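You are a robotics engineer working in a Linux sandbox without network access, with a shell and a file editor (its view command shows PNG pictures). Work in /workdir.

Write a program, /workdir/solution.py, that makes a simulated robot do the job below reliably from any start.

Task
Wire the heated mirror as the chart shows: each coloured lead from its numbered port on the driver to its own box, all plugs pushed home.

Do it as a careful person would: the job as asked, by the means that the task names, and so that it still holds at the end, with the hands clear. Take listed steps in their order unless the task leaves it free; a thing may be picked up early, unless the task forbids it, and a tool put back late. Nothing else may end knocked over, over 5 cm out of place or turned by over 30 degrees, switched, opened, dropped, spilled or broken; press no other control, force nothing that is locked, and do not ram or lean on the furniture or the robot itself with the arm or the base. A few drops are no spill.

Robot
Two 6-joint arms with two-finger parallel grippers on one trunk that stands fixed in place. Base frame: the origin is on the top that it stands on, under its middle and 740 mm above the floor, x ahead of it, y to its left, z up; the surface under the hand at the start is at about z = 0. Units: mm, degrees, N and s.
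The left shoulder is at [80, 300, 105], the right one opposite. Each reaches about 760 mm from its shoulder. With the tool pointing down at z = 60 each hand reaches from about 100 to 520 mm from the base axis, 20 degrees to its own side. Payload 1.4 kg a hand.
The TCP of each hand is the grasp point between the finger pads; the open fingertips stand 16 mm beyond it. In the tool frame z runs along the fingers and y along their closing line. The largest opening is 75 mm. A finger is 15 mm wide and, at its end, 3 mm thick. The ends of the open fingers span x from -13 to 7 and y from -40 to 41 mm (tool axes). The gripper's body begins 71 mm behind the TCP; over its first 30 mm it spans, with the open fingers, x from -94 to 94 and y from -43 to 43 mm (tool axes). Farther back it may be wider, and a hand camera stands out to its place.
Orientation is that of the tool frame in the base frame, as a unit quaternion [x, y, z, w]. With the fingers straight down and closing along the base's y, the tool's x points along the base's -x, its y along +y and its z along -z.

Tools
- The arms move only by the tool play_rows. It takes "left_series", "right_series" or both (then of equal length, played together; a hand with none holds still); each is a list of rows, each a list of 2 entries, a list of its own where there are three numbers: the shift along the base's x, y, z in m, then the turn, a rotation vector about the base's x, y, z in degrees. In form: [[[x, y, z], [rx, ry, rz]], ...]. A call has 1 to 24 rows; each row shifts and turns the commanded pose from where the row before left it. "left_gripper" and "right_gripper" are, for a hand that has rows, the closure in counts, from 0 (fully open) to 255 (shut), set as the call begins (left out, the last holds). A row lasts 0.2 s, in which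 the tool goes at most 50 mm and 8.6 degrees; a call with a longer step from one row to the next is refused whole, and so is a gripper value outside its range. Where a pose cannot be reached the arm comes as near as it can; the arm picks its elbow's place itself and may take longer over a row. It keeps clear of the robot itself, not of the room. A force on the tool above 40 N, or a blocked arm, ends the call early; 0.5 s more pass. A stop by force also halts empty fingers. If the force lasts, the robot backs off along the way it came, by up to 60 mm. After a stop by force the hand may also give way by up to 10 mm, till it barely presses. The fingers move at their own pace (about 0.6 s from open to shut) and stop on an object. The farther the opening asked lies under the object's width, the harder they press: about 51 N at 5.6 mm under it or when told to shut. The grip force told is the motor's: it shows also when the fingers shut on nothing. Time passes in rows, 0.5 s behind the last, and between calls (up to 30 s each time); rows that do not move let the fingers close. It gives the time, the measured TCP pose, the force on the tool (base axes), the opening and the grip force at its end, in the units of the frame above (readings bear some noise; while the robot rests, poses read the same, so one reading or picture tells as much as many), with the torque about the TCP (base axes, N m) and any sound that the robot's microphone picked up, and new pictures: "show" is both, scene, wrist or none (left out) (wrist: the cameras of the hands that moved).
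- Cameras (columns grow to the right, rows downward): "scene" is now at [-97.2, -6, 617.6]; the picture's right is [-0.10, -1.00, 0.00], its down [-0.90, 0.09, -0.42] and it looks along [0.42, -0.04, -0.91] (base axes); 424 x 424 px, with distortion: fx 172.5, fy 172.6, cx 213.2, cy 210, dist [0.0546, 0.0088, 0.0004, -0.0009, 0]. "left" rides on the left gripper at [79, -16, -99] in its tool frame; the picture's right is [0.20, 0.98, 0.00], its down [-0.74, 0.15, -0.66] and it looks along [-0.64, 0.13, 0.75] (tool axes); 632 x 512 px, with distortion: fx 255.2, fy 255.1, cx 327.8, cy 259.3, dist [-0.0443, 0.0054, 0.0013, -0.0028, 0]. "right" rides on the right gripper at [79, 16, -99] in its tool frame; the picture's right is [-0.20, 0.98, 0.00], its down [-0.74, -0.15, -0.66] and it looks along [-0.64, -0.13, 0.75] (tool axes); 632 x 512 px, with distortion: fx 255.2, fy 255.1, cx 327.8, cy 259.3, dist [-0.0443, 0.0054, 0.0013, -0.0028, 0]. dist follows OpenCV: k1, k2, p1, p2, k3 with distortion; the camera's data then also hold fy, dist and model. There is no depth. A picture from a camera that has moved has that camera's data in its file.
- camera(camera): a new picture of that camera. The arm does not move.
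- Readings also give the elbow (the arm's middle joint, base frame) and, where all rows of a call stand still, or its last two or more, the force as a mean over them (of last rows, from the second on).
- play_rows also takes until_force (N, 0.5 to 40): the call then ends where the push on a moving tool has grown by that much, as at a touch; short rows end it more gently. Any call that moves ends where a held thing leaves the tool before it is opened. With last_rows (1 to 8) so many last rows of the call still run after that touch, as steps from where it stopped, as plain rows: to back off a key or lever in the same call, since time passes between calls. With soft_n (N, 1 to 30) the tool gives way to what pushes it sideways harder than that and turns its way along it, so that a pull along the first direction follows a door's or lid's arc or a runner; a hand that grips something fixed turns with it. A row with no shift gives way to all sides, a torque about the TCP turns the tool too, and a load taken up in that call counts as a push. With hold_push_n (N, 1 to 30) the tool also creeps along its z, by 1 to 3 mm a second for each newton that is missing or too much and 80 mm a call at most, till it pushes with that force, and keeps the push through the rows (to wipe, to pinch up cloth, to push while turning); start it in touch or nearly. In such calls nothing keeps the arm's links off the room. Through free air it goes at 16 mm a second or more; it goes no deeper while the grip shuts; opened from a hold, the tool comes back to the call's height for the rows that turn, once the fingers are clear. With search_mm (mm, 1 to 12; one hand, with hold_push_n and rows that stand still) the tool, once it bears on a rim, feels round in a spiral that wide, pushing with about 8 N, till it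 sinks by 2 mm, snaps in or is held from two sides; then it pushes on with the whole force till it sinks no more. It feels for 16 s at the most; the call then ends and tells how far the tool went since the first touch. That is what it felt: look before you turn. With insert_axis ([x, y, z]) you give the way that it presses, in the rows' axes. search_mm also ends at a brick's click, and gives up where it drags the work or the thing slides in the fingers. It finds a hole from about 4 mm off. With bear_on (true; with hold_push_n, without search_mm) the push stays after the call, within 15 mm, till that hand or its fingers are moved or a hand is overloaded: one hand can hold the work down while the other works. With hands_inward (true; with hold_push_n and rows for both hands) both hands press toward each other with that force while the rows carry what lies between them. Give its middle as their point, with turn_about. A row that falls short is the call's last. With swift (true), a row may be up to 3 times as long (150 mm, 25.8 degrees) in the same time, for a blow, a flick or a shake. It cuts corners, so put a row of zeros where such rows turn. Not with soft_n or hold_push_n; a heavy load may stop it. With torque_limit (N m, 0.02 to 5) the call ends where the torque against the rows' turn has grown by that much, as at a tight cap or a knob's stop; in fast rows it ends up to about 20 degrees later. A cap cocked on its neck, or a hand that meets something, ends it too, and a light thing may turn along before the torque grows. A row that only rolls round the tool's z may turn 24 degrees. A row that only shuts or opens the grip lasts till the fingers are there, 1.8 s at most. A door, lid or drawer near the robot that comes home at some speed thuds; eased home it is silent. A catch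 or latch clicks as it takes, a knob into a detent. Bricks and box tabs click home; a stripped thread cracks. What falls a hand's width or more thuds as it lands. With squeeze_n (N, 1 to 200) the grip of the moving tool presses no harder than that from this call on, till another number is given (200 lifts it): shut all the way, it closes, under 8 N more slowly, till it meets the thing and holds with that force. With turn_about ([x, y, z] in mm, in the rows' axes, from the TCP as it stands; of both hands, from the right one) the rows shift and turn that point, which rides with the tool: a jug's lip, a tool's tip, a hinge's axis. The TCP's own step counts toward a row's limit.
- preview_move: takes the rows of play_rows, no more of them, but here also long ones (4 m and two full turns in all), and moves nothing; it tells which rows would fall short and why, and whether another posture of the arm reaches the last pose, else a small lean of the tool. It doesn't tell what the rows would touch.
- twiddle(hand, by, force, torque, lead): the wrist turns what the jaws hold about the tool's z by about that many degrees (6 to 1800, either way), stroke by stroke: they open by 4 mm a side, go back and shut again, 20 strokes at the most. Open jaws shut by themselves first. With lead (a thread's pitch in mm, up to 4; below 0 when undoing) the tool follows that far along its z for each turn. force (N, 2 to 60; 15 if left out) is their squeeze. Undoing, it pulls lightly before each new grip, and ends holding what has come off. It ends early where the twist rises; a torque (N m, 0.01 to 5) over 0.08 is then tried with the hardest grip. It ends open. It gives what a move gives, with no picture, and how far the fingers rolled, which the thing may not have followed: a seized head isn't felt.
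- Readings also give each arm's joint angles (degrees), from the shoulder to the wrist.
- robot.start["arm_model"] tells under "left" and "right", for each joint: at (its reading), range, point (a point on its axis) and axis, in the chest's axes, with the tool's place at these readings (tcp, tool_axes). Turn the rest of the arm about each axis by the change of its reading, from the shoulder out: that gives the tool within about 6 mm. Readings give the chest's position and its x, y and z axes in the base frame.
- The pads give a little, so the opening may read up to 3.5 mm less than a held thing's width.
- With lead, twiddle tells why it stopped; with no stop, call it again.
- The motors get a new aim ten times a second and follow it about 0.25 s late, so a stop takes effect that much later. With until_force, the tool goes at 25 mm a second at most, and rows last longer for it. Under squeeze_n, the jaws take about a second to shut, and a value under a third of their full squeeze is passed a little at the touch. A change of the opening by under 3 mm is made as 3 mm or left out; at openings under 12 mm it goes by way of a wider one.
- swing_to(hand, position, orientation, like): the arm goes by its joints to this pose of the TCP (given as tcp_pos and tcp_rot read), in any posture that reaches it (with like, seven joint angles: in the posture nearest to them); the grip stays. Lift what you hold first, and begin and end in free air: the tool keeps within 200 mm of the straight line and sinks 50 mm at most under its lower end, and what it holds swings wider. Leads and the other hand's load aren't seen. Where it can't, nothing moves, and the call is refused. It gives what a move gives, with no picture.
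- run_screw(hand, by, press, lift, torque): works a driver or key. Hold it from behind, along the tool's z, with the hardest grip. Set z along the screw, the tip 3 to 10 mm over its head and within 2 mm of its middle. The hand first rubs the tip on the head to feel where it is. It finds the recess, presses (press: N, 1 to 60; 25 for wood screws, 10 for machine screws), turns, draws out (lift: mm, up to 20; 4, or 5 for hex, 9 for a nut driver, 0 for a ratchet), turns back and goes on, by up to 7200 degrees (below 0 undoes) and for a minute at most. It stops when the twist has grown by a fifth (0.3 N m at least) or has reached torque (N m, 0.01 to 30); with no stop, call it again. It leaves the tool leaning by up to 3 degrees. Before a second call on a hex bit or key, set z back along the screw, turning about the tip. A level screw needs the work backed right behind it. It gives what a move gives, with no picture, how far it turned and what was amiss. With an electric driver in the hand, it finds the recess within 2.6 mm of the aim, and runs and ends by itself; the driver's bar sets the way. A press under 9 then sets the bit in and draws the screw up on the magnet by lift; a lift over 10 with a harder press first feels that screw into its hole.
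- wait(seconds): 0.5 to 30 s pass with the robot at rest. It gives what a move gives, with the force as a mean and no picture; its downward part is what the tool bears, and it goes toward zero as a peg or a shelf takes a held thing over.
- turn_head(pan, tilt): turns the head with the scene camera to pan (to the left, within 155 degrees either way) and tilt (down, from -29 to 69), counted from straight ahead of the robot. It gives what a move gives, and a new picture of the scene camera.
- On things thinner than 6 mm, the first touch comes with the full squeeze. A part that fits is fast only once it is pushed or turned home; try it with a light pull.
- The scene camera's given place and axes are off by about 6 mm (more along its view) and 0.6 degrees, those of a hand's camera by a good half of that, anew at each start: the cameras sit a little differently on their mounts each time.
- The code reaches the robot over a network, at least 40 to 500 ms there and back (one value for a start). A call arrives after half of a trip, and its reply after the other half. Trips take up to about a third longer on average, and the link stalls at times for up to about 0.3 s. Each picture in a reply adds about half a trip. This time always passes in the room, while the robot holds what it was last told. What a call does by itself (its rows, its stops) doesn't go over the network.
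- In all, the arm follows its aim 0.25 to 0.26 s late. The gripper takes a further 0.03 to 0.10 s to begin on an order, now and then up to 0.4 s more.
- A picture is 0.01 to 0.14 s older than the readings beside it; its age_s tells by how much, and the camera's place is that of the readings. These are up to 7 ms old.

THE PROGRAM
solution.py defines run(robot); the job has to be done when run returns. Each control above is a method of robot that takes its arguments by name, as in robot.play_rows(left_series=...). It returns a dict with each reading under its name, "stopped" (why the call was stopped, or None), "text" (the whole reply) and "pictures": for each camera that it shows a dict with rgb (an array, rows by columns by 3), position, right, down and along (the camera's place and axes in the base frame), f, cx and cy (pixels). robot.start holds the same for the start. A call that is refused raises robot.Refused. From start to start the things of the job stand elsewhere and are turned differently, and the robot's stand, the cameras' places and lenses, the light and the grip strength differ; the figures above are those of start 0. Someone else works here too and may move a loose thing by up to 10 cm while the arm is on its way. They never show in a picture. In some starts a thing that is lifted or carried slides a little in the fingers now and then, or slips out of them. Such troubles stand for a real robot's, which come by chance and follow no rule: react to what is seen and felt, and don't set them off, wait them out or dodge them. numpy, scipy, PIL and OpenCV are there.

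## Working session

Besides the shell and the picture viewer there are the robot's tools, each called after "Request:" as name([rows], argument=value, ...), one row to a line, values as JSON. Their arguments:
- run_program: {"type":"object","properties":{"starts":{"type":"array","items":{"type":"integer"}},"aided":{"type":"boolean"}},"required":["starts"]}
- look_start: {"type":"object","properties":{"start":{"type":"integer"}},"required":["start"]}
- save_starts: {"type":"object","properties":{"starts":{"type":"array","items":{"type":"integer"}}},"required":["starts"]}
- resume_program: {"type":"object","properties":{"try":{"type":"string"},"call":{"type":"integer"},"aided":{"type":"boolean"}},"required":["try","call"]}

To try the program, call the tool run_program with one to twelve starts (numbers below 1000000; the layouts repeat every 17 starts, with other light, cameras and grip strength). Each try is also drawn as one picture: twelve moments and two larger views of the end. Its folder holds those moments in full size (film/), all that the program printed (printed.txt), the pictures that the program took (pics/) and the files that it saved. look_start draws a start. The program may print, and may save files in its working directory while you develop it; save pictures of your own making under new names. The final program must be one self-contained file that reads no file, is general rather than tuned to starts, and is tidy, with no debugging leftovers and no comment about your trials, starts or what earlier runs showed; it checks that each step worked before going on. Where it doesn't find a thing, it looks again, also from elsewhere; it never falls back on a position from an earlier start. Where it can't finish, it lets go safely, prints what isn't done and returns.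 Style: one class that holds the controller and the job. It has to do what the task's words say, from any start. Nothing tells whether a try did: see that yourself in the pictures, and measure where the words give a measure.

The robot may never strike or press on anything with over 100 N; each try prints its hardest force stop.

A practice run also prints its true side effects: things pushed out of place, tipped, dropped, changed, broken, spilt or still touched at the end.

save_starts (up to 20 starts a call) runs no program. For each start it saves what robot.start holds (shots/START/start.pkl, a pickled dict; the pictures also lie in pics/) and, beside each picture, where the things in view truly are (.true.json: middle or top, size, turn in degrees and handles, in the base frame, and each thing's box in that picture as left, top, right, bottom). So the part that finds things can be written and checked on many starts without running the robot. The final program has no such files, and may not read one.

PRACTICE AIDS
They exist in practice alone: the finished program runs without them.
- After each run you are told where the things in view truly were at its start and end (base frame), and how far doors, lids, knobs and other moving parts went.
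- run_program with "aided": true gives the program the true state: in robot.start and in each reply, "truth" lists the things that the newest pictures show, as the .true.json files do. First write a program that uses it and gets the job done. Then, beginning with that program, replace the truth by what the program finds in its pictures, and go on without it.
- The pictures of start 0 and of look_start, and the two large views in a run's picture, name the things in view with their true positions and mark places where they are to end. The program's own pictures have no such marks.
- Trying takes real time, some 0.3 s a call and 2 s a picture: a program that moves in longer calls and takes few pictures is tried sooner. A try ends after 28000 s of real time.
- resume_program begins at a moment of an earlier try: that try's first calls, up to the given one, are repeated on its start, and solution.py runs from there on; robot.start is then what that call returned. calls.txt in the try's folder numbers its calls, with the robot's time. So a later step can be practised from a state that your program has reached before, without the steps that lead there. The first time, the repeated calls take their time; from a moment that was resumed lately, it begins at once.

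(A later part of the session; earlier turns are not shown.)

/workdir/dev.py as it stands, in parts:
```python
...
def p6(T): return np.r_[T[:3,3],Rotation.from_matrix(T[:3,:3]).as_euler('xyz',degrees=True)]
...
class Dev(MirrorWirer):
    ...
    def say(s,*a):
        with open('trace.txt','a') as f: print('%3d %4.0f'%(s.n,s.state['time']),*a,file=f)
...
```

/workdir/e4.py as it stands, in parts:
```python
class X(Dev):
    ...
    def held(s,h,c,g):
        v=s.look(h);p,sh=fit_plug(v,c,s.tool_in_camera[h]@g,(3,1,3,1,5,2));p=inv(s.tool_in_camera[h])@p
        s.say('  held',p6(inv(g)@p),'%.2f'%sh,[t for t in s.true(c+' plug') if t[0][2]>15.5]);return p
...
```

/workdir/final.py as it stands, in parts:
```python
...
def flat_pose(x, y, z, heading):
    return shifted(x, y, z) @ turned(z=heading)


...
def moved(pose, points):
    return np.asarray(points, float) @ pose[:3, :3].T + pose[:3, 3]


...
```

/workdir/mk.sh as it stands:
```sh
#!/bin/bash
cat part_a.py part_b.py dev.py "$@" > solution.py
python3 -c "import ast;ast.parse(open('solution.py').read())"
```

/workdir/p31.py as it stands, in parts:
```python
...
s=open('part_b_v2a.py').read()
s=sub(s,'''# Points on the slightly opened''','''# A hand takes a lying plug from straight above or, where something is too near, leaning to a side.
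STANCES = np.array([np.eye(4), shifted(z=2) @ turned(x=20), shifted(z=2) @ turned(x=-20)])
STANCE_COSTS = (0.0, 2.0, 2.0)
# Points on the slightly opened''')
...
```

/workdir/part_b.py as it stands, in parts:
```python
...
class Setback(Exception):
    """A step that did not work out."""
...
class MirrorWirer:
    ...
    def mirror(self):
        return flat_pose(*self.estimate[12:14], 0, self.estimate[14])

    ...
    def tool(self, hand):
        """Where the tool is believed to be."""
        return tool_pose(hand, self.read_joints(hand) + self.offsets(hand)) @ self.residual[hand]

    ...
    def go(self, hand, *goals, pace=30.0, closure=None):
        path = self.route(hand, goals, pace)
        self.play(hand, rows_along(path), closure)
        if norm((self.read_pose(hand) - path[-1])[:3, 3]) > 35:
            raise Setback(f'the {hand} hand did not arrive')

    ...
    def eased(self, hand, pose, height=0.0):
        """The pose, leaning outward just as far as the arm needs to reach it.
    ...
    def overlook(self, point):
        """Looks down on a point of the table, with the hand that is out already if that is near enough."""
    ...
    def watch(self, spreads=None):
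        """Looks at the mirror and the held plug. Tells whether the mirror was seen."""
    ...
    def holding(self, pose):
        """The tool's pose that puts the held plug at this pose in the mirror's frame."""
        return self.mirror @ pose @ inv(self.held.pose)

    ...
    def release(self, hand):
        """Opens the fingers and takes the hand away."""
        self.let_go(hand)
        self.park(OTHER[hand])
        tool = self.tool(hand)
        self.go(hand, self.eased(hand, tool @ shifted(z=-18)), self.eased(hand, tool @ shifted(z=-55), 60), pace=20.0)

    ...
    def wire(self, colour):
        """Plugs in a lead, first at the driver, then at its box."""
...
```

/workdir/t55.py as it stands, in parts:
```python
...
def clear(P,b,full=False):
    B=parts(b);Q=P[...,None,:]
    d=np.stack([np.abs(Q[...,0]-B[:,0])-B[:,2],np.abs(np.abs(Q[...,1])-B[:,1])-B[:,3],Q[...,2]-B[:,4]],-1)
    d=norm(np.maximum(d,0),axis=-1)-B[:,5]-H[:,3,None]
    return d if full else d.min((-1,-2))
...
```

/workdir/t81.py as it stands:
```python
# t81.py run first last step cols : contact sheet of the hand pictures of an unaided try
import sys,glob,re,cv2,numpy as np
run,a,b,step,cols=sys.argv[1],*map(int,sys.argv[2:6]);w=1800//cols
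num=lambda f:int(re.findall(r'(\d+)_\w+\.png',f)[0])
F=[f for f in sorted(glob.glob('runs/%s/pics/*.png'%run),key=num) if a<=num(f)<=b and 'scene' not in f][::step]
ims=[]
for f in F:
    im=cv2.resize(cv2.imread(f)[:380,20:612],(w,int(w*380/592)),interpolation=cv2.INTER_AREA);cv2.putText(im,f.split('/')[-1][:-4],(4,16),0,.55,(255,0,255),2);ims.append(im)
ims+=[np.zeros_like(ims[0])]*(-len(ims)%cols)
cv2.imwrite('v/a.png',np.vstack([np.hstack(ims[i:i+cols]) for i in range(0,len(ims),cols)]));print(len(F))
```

Request:
resume_program(try="043_start74", call=95, aided=true)

```text
start 74: the program ran to its end; ended at 339 s after 108 calls; force stops 0; side effects: none; picture: runs/046_start74/film.png
truly, at the start (base frame, mm): yellow lead middle [338.0, -362.0, 11.0]; yellow plug middle [220.0, -329.0, 15.0], turned -96.0 degrees; yellow plug middle [216.0, -371.0, 15.0], turned -96.0 degrees; blue lead middle [324.0, 448.0, 11.0]; blue plug middle [201.0, 464.0, 15.0], turned -88.0 degrees; blue plug middle [202.0, 422.0, 15.0], turned -88.0 degrees; red lead middle [330.0, -445.0, 11.0]; red plug middle [211.0, -413.0, 15.0], turned -96.0 degrees; red plug middle [207.0, -454.0, 15.0], turned -96.0 degrees; green lead middle [328.0, 364.0, 11.0]; green plug middle [206.0, 380.0, 15.0], turned -88.0 degrees; green plug middle [208.0, 338.0, 15.0], turned -88.0 degrees; cable board middle [304.0, -401.0, 4.0], turned -96.0 degrees; lead board middle [296.0, 405.0, 4.0], turned -88.0 degrees; wiring chart middle [561.0, 399.0, 133.0], turned -88.0 degrees; folded blue t-shirt middle [568.0, -397.0, 31.0], turned 1.0 degrees
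truly, at the end (base frame, mm): yellow lead middle [208.0, 113.0, 35.0]; yellow plug middle [315.0, 45.0, 34.0], turned 81.0 degrees; yellow plug middle [332.0, 136.0, 34.0], turned 81.0 degrees; blue lead middle [324.0, 448.0, 11.0]; blue plug middle [201.0, 464.0, 15.0], turned -88.0 degrees; blue plug middle [202.0, 422.0, 15.0], turned -88.0 degrees; red lead middle [330.0, -445.0, 11.0]; red plug middle [211.0, -413.0, 15.0], turned -96.0 degrees; red plug middle [207.0, -454.0, 15.0], turned -96.0 degrees; green lead middle [328.0, 364.0, 11.0]; green plug middle [206.0, 380.0, 15.0], turned -88.0 degrees; green plug middle [208.0, 338.0, 15.0], turned -88.0 degrees; cable board middle [304.0, -401.0, 4.0], turned -96.0 degrees; lead board middle [296.0, 405.0, 4.0], turned -88.0 degrees
Not done: no plug is home in 2, 3, 4, LAMP B, HEATER, SENSOR.
```

```bash
cd /workdir; grep -v "look \|preview" runs/046_start74/trace.txt | cut -c1-190; python3 t81.py 046_start74 0 999 2 6
```

```text
 95  157 ADVANCE yellow LAMP A
100  164  endings LAMP A [ 0.6  inf  inf  inf  1.1  1.1  inf  9.8  6.5 11.1  5.4 12.7  6.   inf] [ 0  0  0  0  0  0  0 10 20  0 20  0 20  0] calls 5
102  169   seek yellow calls 2 [   3.8 -315.2   12.9    5.8  -73.5] [(191, -313, 15, 7.0, 88)]
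102  169  plan yellow LAMP A from [   3.8 -315.2  -73.5] [inf inf inf inf inf inf inf 7.2 5.5 5.8 5.6 8.2 8.1 6.7] 8 [-35. -60. 132.]
104  178    plug [ 178.1 -312.9   10.6    0.     8.6  -85.9] [(191, -313, 15, 7.0, 88)]
104  178 NOTE ASKEW
104  178  plan yellow LAMP A from [  -2.5 -309.   -74.9] [inf inf inf inf inf inf inf 7.3 6.3 5.9 5.8 8.4 8.3 6.8] 10 [-35. -60. 144.]
106  184    plug [ 178.4 -312.9   12.     0.     8.3  -85.3] [(191, -313, 15, 7.0, 88)]
115  191   took right 8 gap 12.1 calls 9  [-5.7  0.  -0.2]
115  191    slacken gap 12.1 [   2.2 -308.8    9.9  -19.     6.6  -74.1]
116  192 LAY yellow right 8 [-35. -60. 132.]
127  205    haul ok 10 maxlag 3
128  205    at [-15.7   1.9  55.9   0.4  -1.4  -0.4] true [-15.5   1.6  58.5] 95 held [ 2.1  0.4  7.6 -3.1]  
130  207    at [-12.6  -2.5  12.    0.2  -0.4   0.1] true [-12.3  -2.8  14.5] 95 held [ 1.9  0.6  6.8 -2.2]  
133  212 ADVANCE yellow LAMP A
135  217   seek yellow calls 2 [-61.7 -43.7  19.8 -12.7 113.2] [(174, -40, 19, -168.0, 90)]
135  217  plan yellow LAMP A from [-61.7 -43.7 113.2] [inf 2.2 inf 2.4 inf inf inf 2.3 inf 5.5 inf 3.1 2.9 6.3] 1 [ 10. 150.  36.]
139  235    plug [170.8 -42.3  18.6   0.    1.3 100.5] [(174, -40, 19, -168.0, 90)]
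139  235  plan yellow LAMP A from [-61.8 -43.5 111.4] [inf 2.8 inf 2.3 inf inf inf 1.9 inf inf inf 4.9 2.9 inf] 7 [ 10. 150.  36.]
141  240    plug [170.2 -42.4  18.6   0.   -0.7 101.6] [(174, -40, 19, -168.0, 90)]
146  245   took left 1 gap 12.0 calls 5  [-3.7  0.  -5.8]
146  245    slacken gap 12.0 [-61.8 -43.7  18.4   0.3  -0.  112.5]
146  245 LAY yellow left 1 [ 10. 150.  36.]
154  254    haul ok 7 maxlag 7
155  254    at [-22.2   0.9  47.8  -0.1  -0.2  -0.1] true [-23.2   2.4  48.5] 90 held [ 0.3 -0.4  0.1 -1. ]  
157  256    at [-11.1  -3.3  13.3  -0.7  -0.2   0.5] true [-12.   -1.9  14.5] 90 held [ 0.4 -0.5  0.3 -1.3]  
160  260 ADVANCE yellow LAMP A
162  265   seek yellow calls 2 [  7.5 151.   18.6   1.5  25.3] [(274, 141, 19, 106.0, 90)]
162  265  plan yellow LAMP A from [  7.5 151.   25.3] [0.6 4.9 2.7 inf 1.6 1.6 3.9 2.1 inf inf inf 3.1 3.2 inf] 0 END lean 0
164  273    plug [273.7 136.1  18.8   0.   -0.7  15.1] [(274, 141, 19, 106.0, 90)]
164  273  plan yellow LAMP A from [  7.4 151.2  25.8] [1.3 4.7 2.7 inf 1.6 1.6 3.9 2.1 inf inf inf 3.1 3.1 inf] 0 END lean 0
166  278    plug [273.3 135.6  18.8   0.   -0.9  15.4] [(274, 141, 19, 106.0, 90)]
169  282   took left 0 gap 12.1 calls 3  [-4.7  0.  -5.2]
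169  282    slacken gap 12.1 [  6.4 151.5  18.7   0.   -0.   26.4]
169  282 INSERT yellow left 0 LAMP A lean 0 mirror [238.3 -11.4 -10.7] [(242, -6, 27, -100.0, 0)]
175  288    haul ok 5 maxlag 5
176  288    at [-37.9  -1.7  40.9   0.6   0.1  -0.5] true [-37.9  -1.8  40. ] 90 held [-0.3  0.1  0.2 -1. ]  
178  290    at [-31.8   1.1   4.2   0.2  -0.2   0.3] true [-32.1   0.2   3. ] 90 held [ 0.5  0.1 -0.  -0.8]  
180  292    at [-28.    1.5  -2.1   0.5   0.4   0.3] true [-28.2   0.9  -3. ] 90 held [ 0.   0.1  0.1 -1.4]  
185  302    braced right [-30.3   1.6  11.9] tilt 15 calls 5
187  303    at [-15.6  -0.6   1.8   0.   -0.    0. ] true [-15.7  -1.    1. ] 90 held [ 0.5  0.3  0.1 -1.3]  
189  305    at [-12.3  -0.2   1.1   0.1   0.1   0. ] true [-12.7  -0.5   0. ] 90 held [ 0.3  0.2 -0.1 -2.6]  
192  312    push 14   
193  312    at [-5.4  0.5  2.4 -0.2  0.9  0.1] true [-5.7 -0.2  1. ] 90 held [ 0.2  0.1  0.  -3.4]  
195  317 HEARD snap
195  317    push 20 snap  
197  323    push 22 snap  
197  323 SEATED LAMP A [239.2 -11.5 -10.8]
202  333 SETBACK None
203  339 END 2 real 379 s cpu 35
14
```

View /workdir/v/a.png

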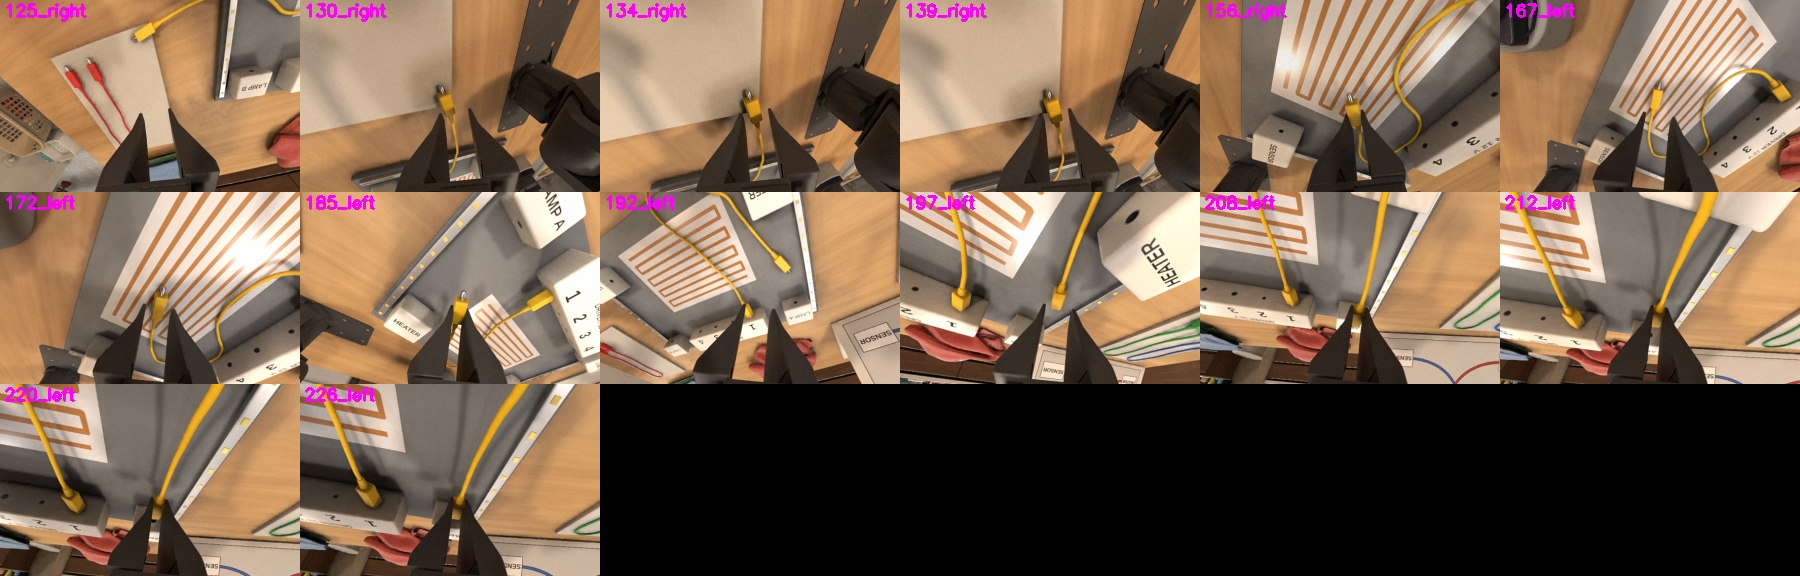

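```bash
cd /workdir; cat > e31.py <<'E'
RESUMES=[('043_start74',95,157)];MAXBACK=25;MAXCALLS=750
DROPS=[flat_pose(150,152,58,0),flat_pose(56,66,49,25),flat_pose(156,70,58,-10)]
_old=Dev.insert
def _insert(s,name):
    if not DROPS: return _old(s,name)
    goal=DROPS.pop(0);h=s.held.hand;s.say('NOTE DROP',p6(goal));up=goal.copy();up[2,3]=85;s.ref=np.eye(4)
    s.go(h,s.eased(h,s.tool(h),100),s.eased(h,s.holding(up)),pace=20);s.watch((13,));s.go(h,s.eased(h,s.holding(goal)),pace=10)
    s.release(h);s.last_seen['yellow']=moved(s.mirror,(-50,0,0));s.failures.clear();s.laid=[]
    raise Setback('dropped')
Dev.insert=_insert
def _work(s):
    for _ in range(2): s.wire('yellow')
    s.overlook(s.mirror[:3,3])
Dev.work=_work
E
./mk.sh e31.py
```

```text
(no output)
```

Request:
resume_program(try="043_start74", call=95, aided=true)

```text
start 74: the program ran to its end; ended at 870 s after 307 calls; force stops 1, the hardest at 51 N; side effects: none; picture: runs/047_start74/film.png
truly, at the start (base frame, mm): yellow lead middle [338.0, -362.0, 11.0]; yellow plug middle [220.0, -329.0, 15.0], turned -96.0 degrees; yellow plug middle [216.0, -371.0, 15.0], turned -96.0 degrees; blue lead middle [324.0, 448.0, 11.0]; blue plug middle [201.0, 464.0, 15.0], turned -88.0 degrees; blue plug middle [202.0, 422.0, 15.0], turned -88.0 degrees; red lead middle [330.0, -445.0, 11.0]; red plug middle [211.0, -413.0, 15.0], turned -96.0 degrees; red plug middle [207.0, -454.0, 15.0], turned -96.0 degrees; green lead middle [328.0, 364.0, 11.0]; green plug middle [206.0, 380.0, 15.0], turned -88.0 degrees; green plug middle [208.0, 338.0, 15.0], turned -88.0 degrees; cable board middle [304.0, -401.0, 4.0], turned -96.0 degrees; lead board middle [296.0, 405.0, 4.0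], turned -88.0 degrees; wiring chart middle [561.0, 399.0, 133.0], turned -88.0 degrees; folded blue t-shirt middle [568.0, -397.0, 31.0], turned 1.0 degrees
truly, at the end (base frame, mm): yellow lead middle [271.0, 92.0, 34.0]; yellow plug middle [313.0, 44.0, 34.0], turned 84.0 degrees; yellow plug middle [391.0, 38.0, 26.0], turned 73.0 degrees; blue lead middle [324.0, 448.0, 11.0]; blue plug middle [201.0, 464.0, 15.0], turned -88.0 degrees; blue plug middle [202.0, 422.0, 15.0], turned -88.0 degrees; red lead middle [330.0, -445.0, 11.0]; red plug middle [211.0, -413.0, 15.0], turned -96.0 degrees; red plug middle [207.0, -455.0, 15.0], turned -96.0 degrees; green lead middle [328.0, 364.0, 11.0]; green plug middle [206.0, 380.0, 15.0], turned -88.0 degrees; green plug middle [208.0, 338.0, 15.0], turned -88.0 degrees; cable board middle [304.0, -401.0, 4.0], turned -96.0 degrees; lead board middle [296.0, 405.0, 4.0], turned -88.0 degrees
Setback: dropped
Setback: the left hand did not arrive
Setback: the left hand was stopped: stopped in row 2 (left hand): the force on the tool passed its limit at 51 N (the readings are from after the stop); the commanded pose is now the measured one
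Setback: the left hand did not arrive
Setback: the left hand did not arrive
Setback: no hand can take the yellow plug or its cord
Setback: dropped
Setback: the right hand did not arrive
Setback: something keeps the fingers from the yellow plug
Setback: something keeps the fingers from the yellow plug
Setback: the right hand did not arrive
Setback: dropped
Not done: no plug is home in 2, 3, 4, LAMP A, LAMP B, HEATER, SENSOR.
```

```bash
cd /workdir; ls runs | tail -3; grep -v "look \|preview" runs/047_start74/trace.txt | awk '$1>=168' | cut -c1-200
```

```text
045_start235
046_start74
047_start74
168  282    at [146.1 154.2  81.8   0.4   0.    0.1] true [142.8 152.1  83. ] 90 held [-0.7  0.2  0.4 -1.9]  NOREG
171  287 SETBACK dropped
172  291 ADVANCE yellow LAMP A
182  316   seek yellow calls 10 [136.2 149.   25.6  27.6 -22. ] [(403, 114, 26, 35.0, 48)]
182  316  plan yellow LAMP A from [136.2 149.  -22. ] [1.  inf inf inf 5.2 inf inf inf inf inf 5.  inf inf inf] 0 END lean 0
184  322    plug [400.7 111.   25.5   0.   27.3 -36. ] [(403, 114, 26, 35.0, 48)]
184  322  plan yellow LAMP A from [137.7 147.5 -25.4] [1.7 inf inf inf 5.1 inf inf inf inf inf 5.  inf inf inf] 0 END lean 0
186  329    plug [401.3 110.   27.2  -0.   42.4 -32.5] [(403, 114, 26, 35.0, 48)]
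192  336 SETBACK the left hand did not arrive
193  340 ADVANCE yellow LAMP A
196  347   seek yellow calls 3 [145.7 150.   11.7   0.7 -46.3] [(403, 114, 26, 35.0, 48)]
196  347  plan yellow LAMP A from [145.7 150.  -46.3] [6.4 inf inf inf inf 6.5 inf inf inf inf inf inf inf inf] 0 [ -80.  -60. -168.]
198  354 LOST yellow [408.8 112.3  11.7  -0.    0.7 -56.9] [(315, 45, 34, 81.0, 91), (403, 114, 26, 35.0, 48)]
198  354 NOTE ASKEW
198  354 ADVANCE yellow LAMP A
200  357   seek yellow calls 2 [136.5 147.6  25.9  29.5 -24.4] [(403, 114, 26, 35.0, 48)]
200  357  plan yellow LAMP A from [136.5 147.6 -24.4] [2.6 inf inf inf 5.1 inf inf inf inf inf 5.  inf inf inf] 0 END lean 0
202  364    plug [401.5 111.   27.2   0.   42.3 -32.3] [(403, 114, 26, 35.0, 48)]
202  364  plan yellow LAMP A from [139.5 147.2 -21.7] [inf inf inf inf 1.8 inf inf 4.2 4.7 inf 4.7 inf 5.  inf] 4 END lean 0
202  364 NOTE TOW yellow [139.1 147.2 -21.7]
204  371    towplan left len 150 cost 5.1 [ 25.7 212.5   5.  179.3] [  0.  50. -90.]
208  378 STOP stopped in row 2 (left hand): the force on the tool passed its limit at 51 N (the readings are from after the stop); the commanded pose is now the measured one
208  378 SETBACK the left hand was stopped: stopped in row 2 (left hand): the force on the tool passed its limit at 51 N (the readings are from after the stop); the commanded pose is now the measured 
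209  382 ADVANCE yellow LAMP A
219  405   seek yellow calls 10 [135.8 148.7  24.8  24.1 -20. ] [(403, 115, 26, 45.0, 48)]
219  405  plan yellow LAMP A from [135.8 148.7 -20. ] [4.  inf inf inf 5.3 inf inf inf inf inf 5.  inf inf inf] 0 [ 10. 135.  36.]
223  415    plug [395.8 112.1  24.5   0.   21.3 -28.1] [(403, 115, 26, 45.0, 48)]
223  415 NOTE ASKEW
223  415  plan yellow LAMP A from [133.1 147.3 -17.6] [ 5. inf inf inf inf inf inf inf inf inf  5. inf inf inf] 10 [ 10. 120.   0.]
225  423    plug [398.9 110.8  25.8   0.   30.5 -27.2] [(403, 115, 26, 45.0, 48)]
231  430 SETBACK the left hand did not arrive
232  435 ADVANCE yellow LAMP A
242  457   seek yellow calls 10 [135.3 149.3  24.5  22.5 -20.7] [(403, 115, 26, 45.0, 48)]
242  457  plan yellow LAMP A from [135.3 149.3 -20.7] [4.8 inf inf inf inf inf inf inf inf inf inf inf inf inf] 0 [ 10. 135.  36.]
244  464    plug [398.9 111.9  25.    0.   24.8 -27.2] [(403, 115, 26, 45.0, 48)]
244  464 NOTE ASKEW
244  464  plan yellow LAMP A from [136.8 147.8 -16.8] [2.4 inf inf inf 5.2 inf inf inf inf inf 4.8 inf inf inf] 0 END lean 0
246  472    plug [399.2 111.5  26.3   0.   34.4 -32.1] [(403, 115, 26, 45.0, 48)]
252  479 SETBACK the left hand did not arrive
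253  484 ADVANCE yellow LAMP A
263  508   seek yellow calls 10 [135.2 148.5  24.9  25.  -20.8] [(403, 115, 26, 45.0, 48)]
263  508  plan yellow LAMP A from [135.2 148.5 -20.8] [5.5 inf inf inf 5.3 inf inf inf inf inf 5.1 inf inf inf] 10 [ 10. 120.   0.]
267  527    plug [397.  113.4  24.   -0.   37.8 -30.7] [(403, 115, 26, 45.0, 48)]
267  527 NOTE ASKEW
267  527  plan yellow LAMP A from [133.  149.  -20.4] [5.9 inf inf inf 5.3 inf inf inf inf inf inf inf inf inf] 4 [ 10. 135.  36.]
267  527 NOTE TOW yellow [134.  148.1 -20.4]
271  547 SETBACK no hand can take the yellow plug or its cord
272  552 ADVANCE yellow LAMP A
282  575   seek yellow calls 10 [136.  148.2  24.9  24.3 -20. ] [(403, 115, 26, 45.0, 48)]
282  575  plan yellow LAMP A from [136.  148.2 -20. ] [3.9 inf inf inf 5.2 inf inf inf inf inf 4.9 inf inf inf] 0 [ 10. 150.  36.]
284  583    plug [399.4 112.7  24.    0.   18.3 -29.7] [(403, 115, 26, 45.0, 48)]
284  583 NOTE ASKEW
284  583  plan yellow LAMP A from [136.6 148.2 -19.4] [4.7 inf inf inf 5.3 2.5 inf inf inf inf 5.  inf inf inf] 5 END lean 0
286  591    plug [399.9 112.5  25.2   0.   27.5 -34.4] [(403, 115, 26, 45.0, 48)]
286  591  plan yellow LAMP A from [137.7 148.  -24.2] [4.6 inf inf inf 5.1 inf inf inf inf inf 5.  inf inf inf] 0 [ 10. 150.  36.]
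288  598    plug [401.1 111.6  26.9  -0.   42.8 -29.9] [(403, 115, 26, 45.0, 48)]
288  598 NOTE ASKEW
288  598  plan yellow LAMP A from [140.  147.  -19.6] [2.1 inf inf inf 4.9 inf inf 4.2 inf inf 4.7 inf 5.1 inf] 0 END lean 0
290  605    plug [401.8 110.5  26.9   0.   41.1 -30.6] [(403, 115, 26, 45.0, 48)]
297  611   took left 0 gap 12.2 calls 7  [-4.3  0.  -3. ]
297  611    slacken gap 12.2 [140.8 146.2  25.    0.1  26.8 -20.7]
297  611 NOTE DROP [56. 66. 49.  0.  0. 25.]
299  614    at [54.4 66.9 81.4  0.2  3.4 24.7] true [52.5 65.1 86. ] 74 held [-0.7  0.8 -0.5  2.6]  
302  618 SETBACK dropped
303  623 ADVANCE yellow LAMP A
306  631   seek yellow calls 3 [ 55.5  31.9  19.4   4.  -70. ] [(299, 15, 23, 25.0, 70)]
306  631  plan yellow LAMP A from [ 55.5  31.9 -70. ] [5.6 inf inf inf 6.7 6.6 inf inf 5.3 4.1 5.6 inf inf 6.8] 9 [-80. -60. 132.]
308  639    plug [297.2  12.3  18.7   0.   -0.5 -70.3] [(299, 15, 23, 25.0, 70)]
308  639  plan yellow LAMP A from [ 54.2  30.9 -60.1] [5.6 inf inf inf 5.  6.6 inf inf 3.6 4.4 5.6 inf inf inf] 8 [-80. -60. 144.]
310  645    plug [296.5  11.8  19.3   0.    2.4 -66.6] [(299, 15, 23, 25.0, 70)]
316  651 SETBACK the right hand did not arrive
318  659 ADVANCE yellow LAMP A
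321  666   seek yellow calls 3 [ 53.1  29.1  21.9  17.4 -57.3] [(299, 14, 23, 23.0, 72)]
321  666  plan yellow LAMP A from [ 53.1  29.1 -57.3] [5.6 inf inf inf 6.7 inf inf inf 5.3 4.2 inf inf inf 4.3] 9 [-80. -60. 132.]
325  685    plug [295.2  11.1  20.7  -0.    9.7 -68.1] [(299, 14, 23, 23.0, 72)]
325  685  plan yellow LAMP A from [ 52.8  29.7 -57.8] [5.6 inf inf inf 6.7 6.8 inf inf 3.7 4.9 inf inf inf 4.5] 8 [-80. -60. 144.]
327  691    plug [295.3  10.9  20.    0.    6.1 -68.3] [(299, 14, 23, 23.0, 72)]
333  697 SETBACK something keeps the fingers from the yellow plug
335  704 ADVANCE yellow LAMP A
338  711   seek yellow calls 3 [ 52.8  29.3  22.   15.3 -57.2] [(298, 14, 22, 23.0, 75)]
338  711  plan yellow LAMP A from [ 52.8  29.3 -57.2] [5.6 inf inf inf 6.7 6.9 inf inf 5.3 4.9 inf inf inf 4.3] 13 [-50. -60. 120.]
342  730    plug [295.5  10.6  20.3   0.    8.3 -68.8] [(298, 14, 22, 23.0, 75)]
342  730  plan yellow LAMP A from [ 53.   29.3 -58.5] [5.6 inf inf inf 6.7 6.7 inf inf 3.6 4.9 inf inf inf 5.4] 8 [-80. -60. 144.]
344  735    plug [295.9  10.   19.6   0.    4.3 -68.5] [(298, 14, 22, 23.0, 75)]
347  738 TEXT ['right hand out of reach, approached as far as the arm can: row 1 (row 1: joint 4 at its end (1 is at the shoulder); short by 4.0 mm and 2.0 degrees)']
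350  741 SETBACK something keeps the fingers from the yellow plug
352  748 ADVANCE yellow LAMP A
355  756   seek yellow calls 3 [ 52.3  29.2  21.5  16.2 -57.2] [(298, 14, 22, 23.0, 74)]
355  756  plan yellow LAMP A from [ 52.3  29.2 -57.2] [5.6 inf inf inf 6.7 6.9 inf inf 5.3 4.9 inf inf inf 5.1] 9 [-80. -60. 132.]
355  756 NOTE TOW yellow [ 52.3  29.2 -57.2]
357  762    towplan right len 100 cost 0.3 [-24.4  88.1  14.  141.5] [-20. -30. -90.]
363  780    slacken gap 1.7 [-25.   86.8  16.6   0.3  -0.1 141.3]
373  791    haul ok 9 maxlag 20
374  793 SETBACK the right hand did not arrive
378  802 ADVANCE yellow LAMP A
381  810   seek yellow calls 3 [55.1 11.8 21.7 16.7  2.5] [(297, -4, 21, 82.0, 77)]
381  810  plan yellow LAMP A from [55.1 11.8  2.5] [4.3 inf inf inf 1.6 inf inf 4.4 inf 3.1 inf 3.  inf 3.8] 4 END lean 0
385  827    plug [294.6  -7.2  21.1   0.   12.3  -9.1] [(297, -4, 21, 82.0, 77)]
385  827  plan yellow LAMP A from [54.7 11.8  1.2] [0.9 inf inf inf 2.3 inf inf 2.1 inf 2.7 inf 2.9 inf 3.8] 0 END lean 0
387  834    plug [294.8  -7.1  20.8   0.   11.9  -9. ] [(297, -4, 21, 82.0, 77)]
387  834  plan yellow LAMP A from [55.1 12.   1.2] [1.5 inf inf inf 2.3 inf inf 2.1 inf 2.6 inf 2.9 inf 3.8] 0 END lean 0
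389  840    plug [294.4  -7.4  20.8   0.   10.3  -9.9] [(297, -4, 21, 82.0, 77)]
392  844   took left 0 gap 12.1 calls 3  [-3.7  0.  -5.6]
392  844    slacken gap 12.1 [54.5 13.8 20.9  0.1 10.7  0.9]
392  844 NOTE DROP [156.  70.  58.   0.   0. -10.]
394  847    at [154.1  71.   85.1   0.    5.4 -10.2] true [151.3  69.3  87. ] 89 held [-1.7 -0.1  0.9  4.5]  NOREG
397  851 SETBACK dropped
401  864 SETBACK None
402  870 END 1 real 1118 s cpu 181
```

```bash
cd /workdir; python3 t81.py 047_start74 200 999 2 6
```

```text
34
```

View /workdir/v/a.png

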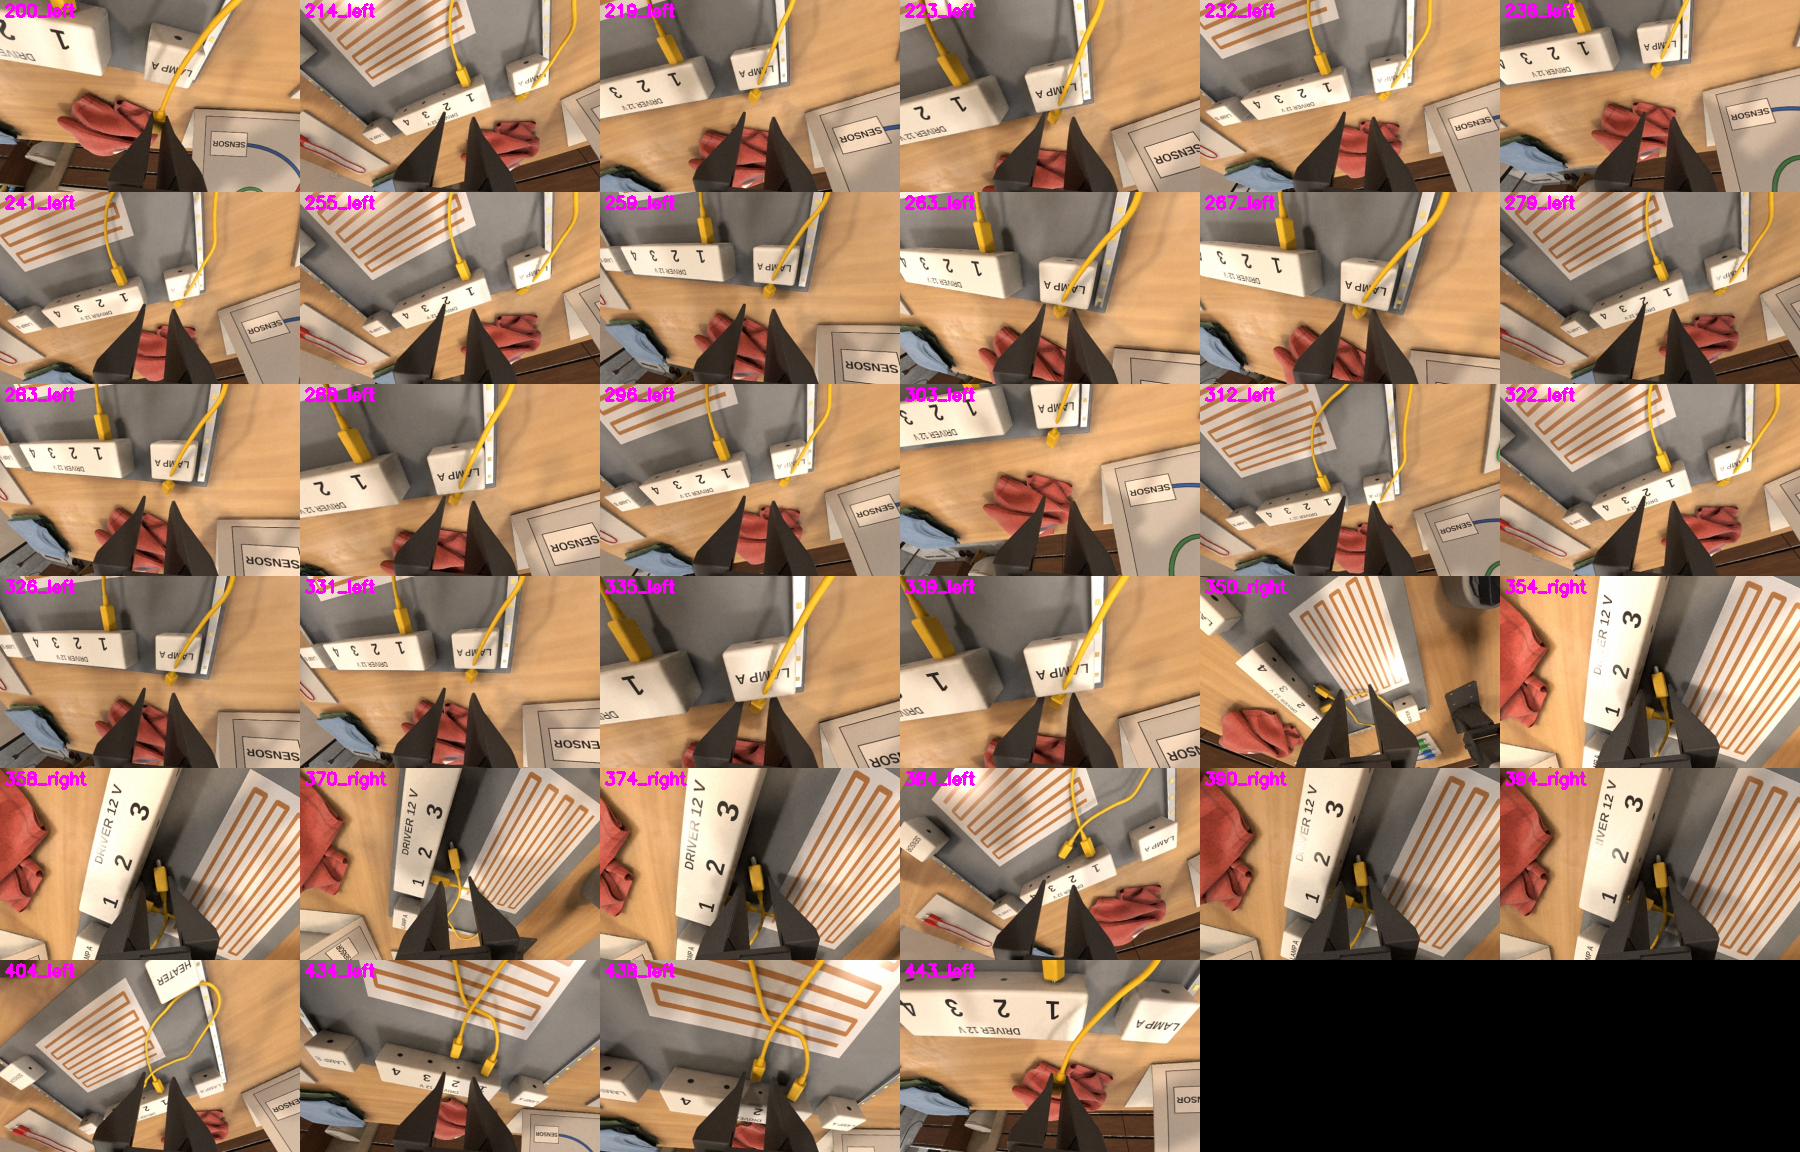

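```bash
cd /workdir; awk '($1>=182&&$1<=210)||($1>=308&&$1<=334)||($1>=357&&$1<=375)' runs/047_start74/trace.txt | grep -v " plan " | cut -c1-170; sed -n 186,192p runs/047_start74/calls.txt;  sed -n 204,209p runs/047_start74/calls.txt; grep -c . runs/047_start74/calls.txt; grep -h "did not arrive" runs/04[0-5]*/printed.txt | sort | uniq -c
```

```text
182  316     look l 47 0.79 NOREG corr [-0.  0.  0. -0.  0. -0.] F [-3.0, 2.0, -2.3] gap 27.9
182  316   seek yellow calls 10 [136.2 149.   25.6  27.6 -22. ] [(403, 114, 26, 35.0, 48)]
184  322     look l 65 0.67  corr [-2.   2.6 -0.9  0.9  0.2 -0.1] F [3.1, -1.8, 2.9] gap 27.9
184  322    plug [400.7 111.   25.5   0.   27.3 -36. ] [(403, 114, 26, 35.0, 48)]
186  329     look l 55 0.66  corr [ 0.7  0.   0.2  0.1 -0.  -0.1] F [12.1, -6.5, 6.8] gap 27.8
186  329    plug [401.3 110.   27.2  -0.   42.4 -32.5] [(403, 114, 26, 35.0, 48)]
188  331     look l - NOREG corr [-0. -0.  0.  0.  0. -0.] F [5.7, -1.8, 15.4] gap 27.8
190  333     look l - NOREG corr [-0.  0.  0.  0.  0.  0.] F [-2.8, 2.1, 21.8] gap 27.7
192  336 SETBACK the left hand did not arrive
193  340 ADVANCE yellow LAMP A
196  347     look l 177 0.81  corr [ 1.4 -1.8 -0.2 -0.7 -0.1  0.1] F [0.7, 0.3, 0.3] gap 27.9
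196  347   seek yellow calls 3 [145.7 150.   11.7   0.7 -46.3] [(403, 114, 26, 35.0, 48)]
198  354     look l - NOREG corr [-0.  0.  0. -0.  0. -0.] F [2.5, -1.2, 1.6] gap 27.9
198  354 LOST yellow [408.8 112.3  11.7  -0.    0.7 -56.9] [(315, 45, 34, 81.0, 91), (403, 114, 26, 35.0, 48)]
198  354 NOTE ASKEW
198  354 ADVANCE yellow LAMP A
200  357     look l 55 0.66 NOREG corr [ 0. -0.  0.  0.  0.  0.] F [-3.2, 1.0, -1.8] gap 27.9
200  357   seek yellow calls 2 [136.5 147.6  25.9  29.5 -24.4] [(403, 114, 26, 35.0, 48)]
202  364     look l 74 0.73  corr [-1.3  2.  -0.8  0.4 -0.2 -0.1] F [-7.9, 5.2, -2.8] gap 27.9
202  364    plug [401.5 111.   27.2   0.   42.3 -32.3] [(403, 114, 26, 35.0, 48)]
202  364 NOTE TOW yellow [139.1 147.2 -21.7]
204  371     look l 237 0.84  corr [ 0.9 -2.1  1.1 -0.6 -0.1  0.1] F [3.2, -1.4, 2.2] gap 27.9
204  371    towplan left len 150 cost 5.1 [ 25.7 212.5   5.  179.3] [  0.  50. -90.]
208  378 STOP stopped in row 2 (left hand): the force on the tool passed its limit at 51 N (the readings are from after the stop); the commanded pose is now the measured 
208  378 SETBACK the left hand was stopped: stopped in row 2 (left hand): the force on the tool passed its limit at 51 N (the readings are from after the stop); the comma
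209  382 ADVANCE yellow LAMP A
308  639     look r 326 0.94  corr [-1.7  1.2 -1.  -0.3 -0.1 -0.1] F [-1.4, -1.8, 2.0] gap 27.9
308  639    plug [297.2  12.3  18.7   0.   -0.5 -70.3] [(299, 15, 23, 25.0, 70)]
310  645     look r 260 0.90  corr [ 0.6 -3.   1.4  0.1 -0.2  0.3] F [0.2, -0.5, 1.1] gap 27.9
310  645    plug [296.5  11.8  19.3   0.    2.4 -66.6] [(299, 15, 23, 25.0, 70)]
312  647     look r 257 0.89  corr [ 1.2  0.5 -0.7 -0.1  0.6  0. ] F [4.3, 10.1, 6.4] gap 27.9
314  648     look r 261 0.91  corr [-0.   0.3 -2.7  0.5  0.1 -0.1] F [2.4, 11.0, 11.1] gap 27.9
316  651 SETBACK the right hand did not arrive
318  659 ADVANCE yellow LAMP A
321  666     look l 333 0.89  corr [-0.8 -1.2  0.4 -0.3 -0.1 -0.1] F [-3.0, 3.6, -1.8] gap 28.1
321  666   seek yellow calls 3 [ 53.1  29.1  21.9  17.4 -57.3] [(299, 14, 23, 23.0, 72)]
325  685     look r 338 0.92  corr [-2.1  1.3  1.9 -0.3 -0.5 -0.4] F [-0.6, 0.3, 0.4] gap 27.9
325  685    plug [295.2  11.1  20.7  -0.    9.7 -68.1] [(299, 14, 23, 23.0, 72)]
327  691     look r 270 0.89  corr [ 1.2 -0.6  1.  -0.3 -0.2  0.3] F [2.2, 4.3, 1.7] gap 27.9
327  691    plug [295.3  10.9  20.    0.    6.1 -68.3] [(299, 14, 23, 23.0, 72)]
329  692     look r 251 0.90  corr [ 0.7 -1.1 -0.2  0.1  0.   0.1] F [-2.6, -6.6, 1.8] gap 27.9
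331  694     look r 248 0.89  corr [-0.1  0.6 -1.4  0.1  0.3 -0. ] F [-1.4, -1.2, 6.2] gap 27.9
333  697 SETBACK something keeps the fingers from the yellow plug
357  762     look l 442 0.93  corr [-0.8 -0.6 -0.8  0.   0.1  0. ] F [1.1, -1.9, 0.8] gap 28.1
357  762    towplan right len 100 cost 0.3 [-24.4  88.1  14.  141.5] [-20. -30. -90.]
363  780    slacken gap 1.7 [-25.   86.8  16.6   0.3  -0.1 141.3]
373  791    haul ok 9 maxlag 20
374  793 SETBACK the right hand did not arrive
186 329.1 s camera
187 331.1 s play_rows
188 331.2 s camera
189 332.8 s play_rows
190 332.9 s camera
191 334.3 s play_rows
192 335.6 s play_rows
204 371.0 s camera
205 373.7 s play_rows
206 375.4 s play_rows
207 376.8 s play_rows
208 377.9 s play_rows
209 382.2 s play_rows
402
      5 Setback: the left hand did not arrive
      2 Setback: the right hand did not arrive
```

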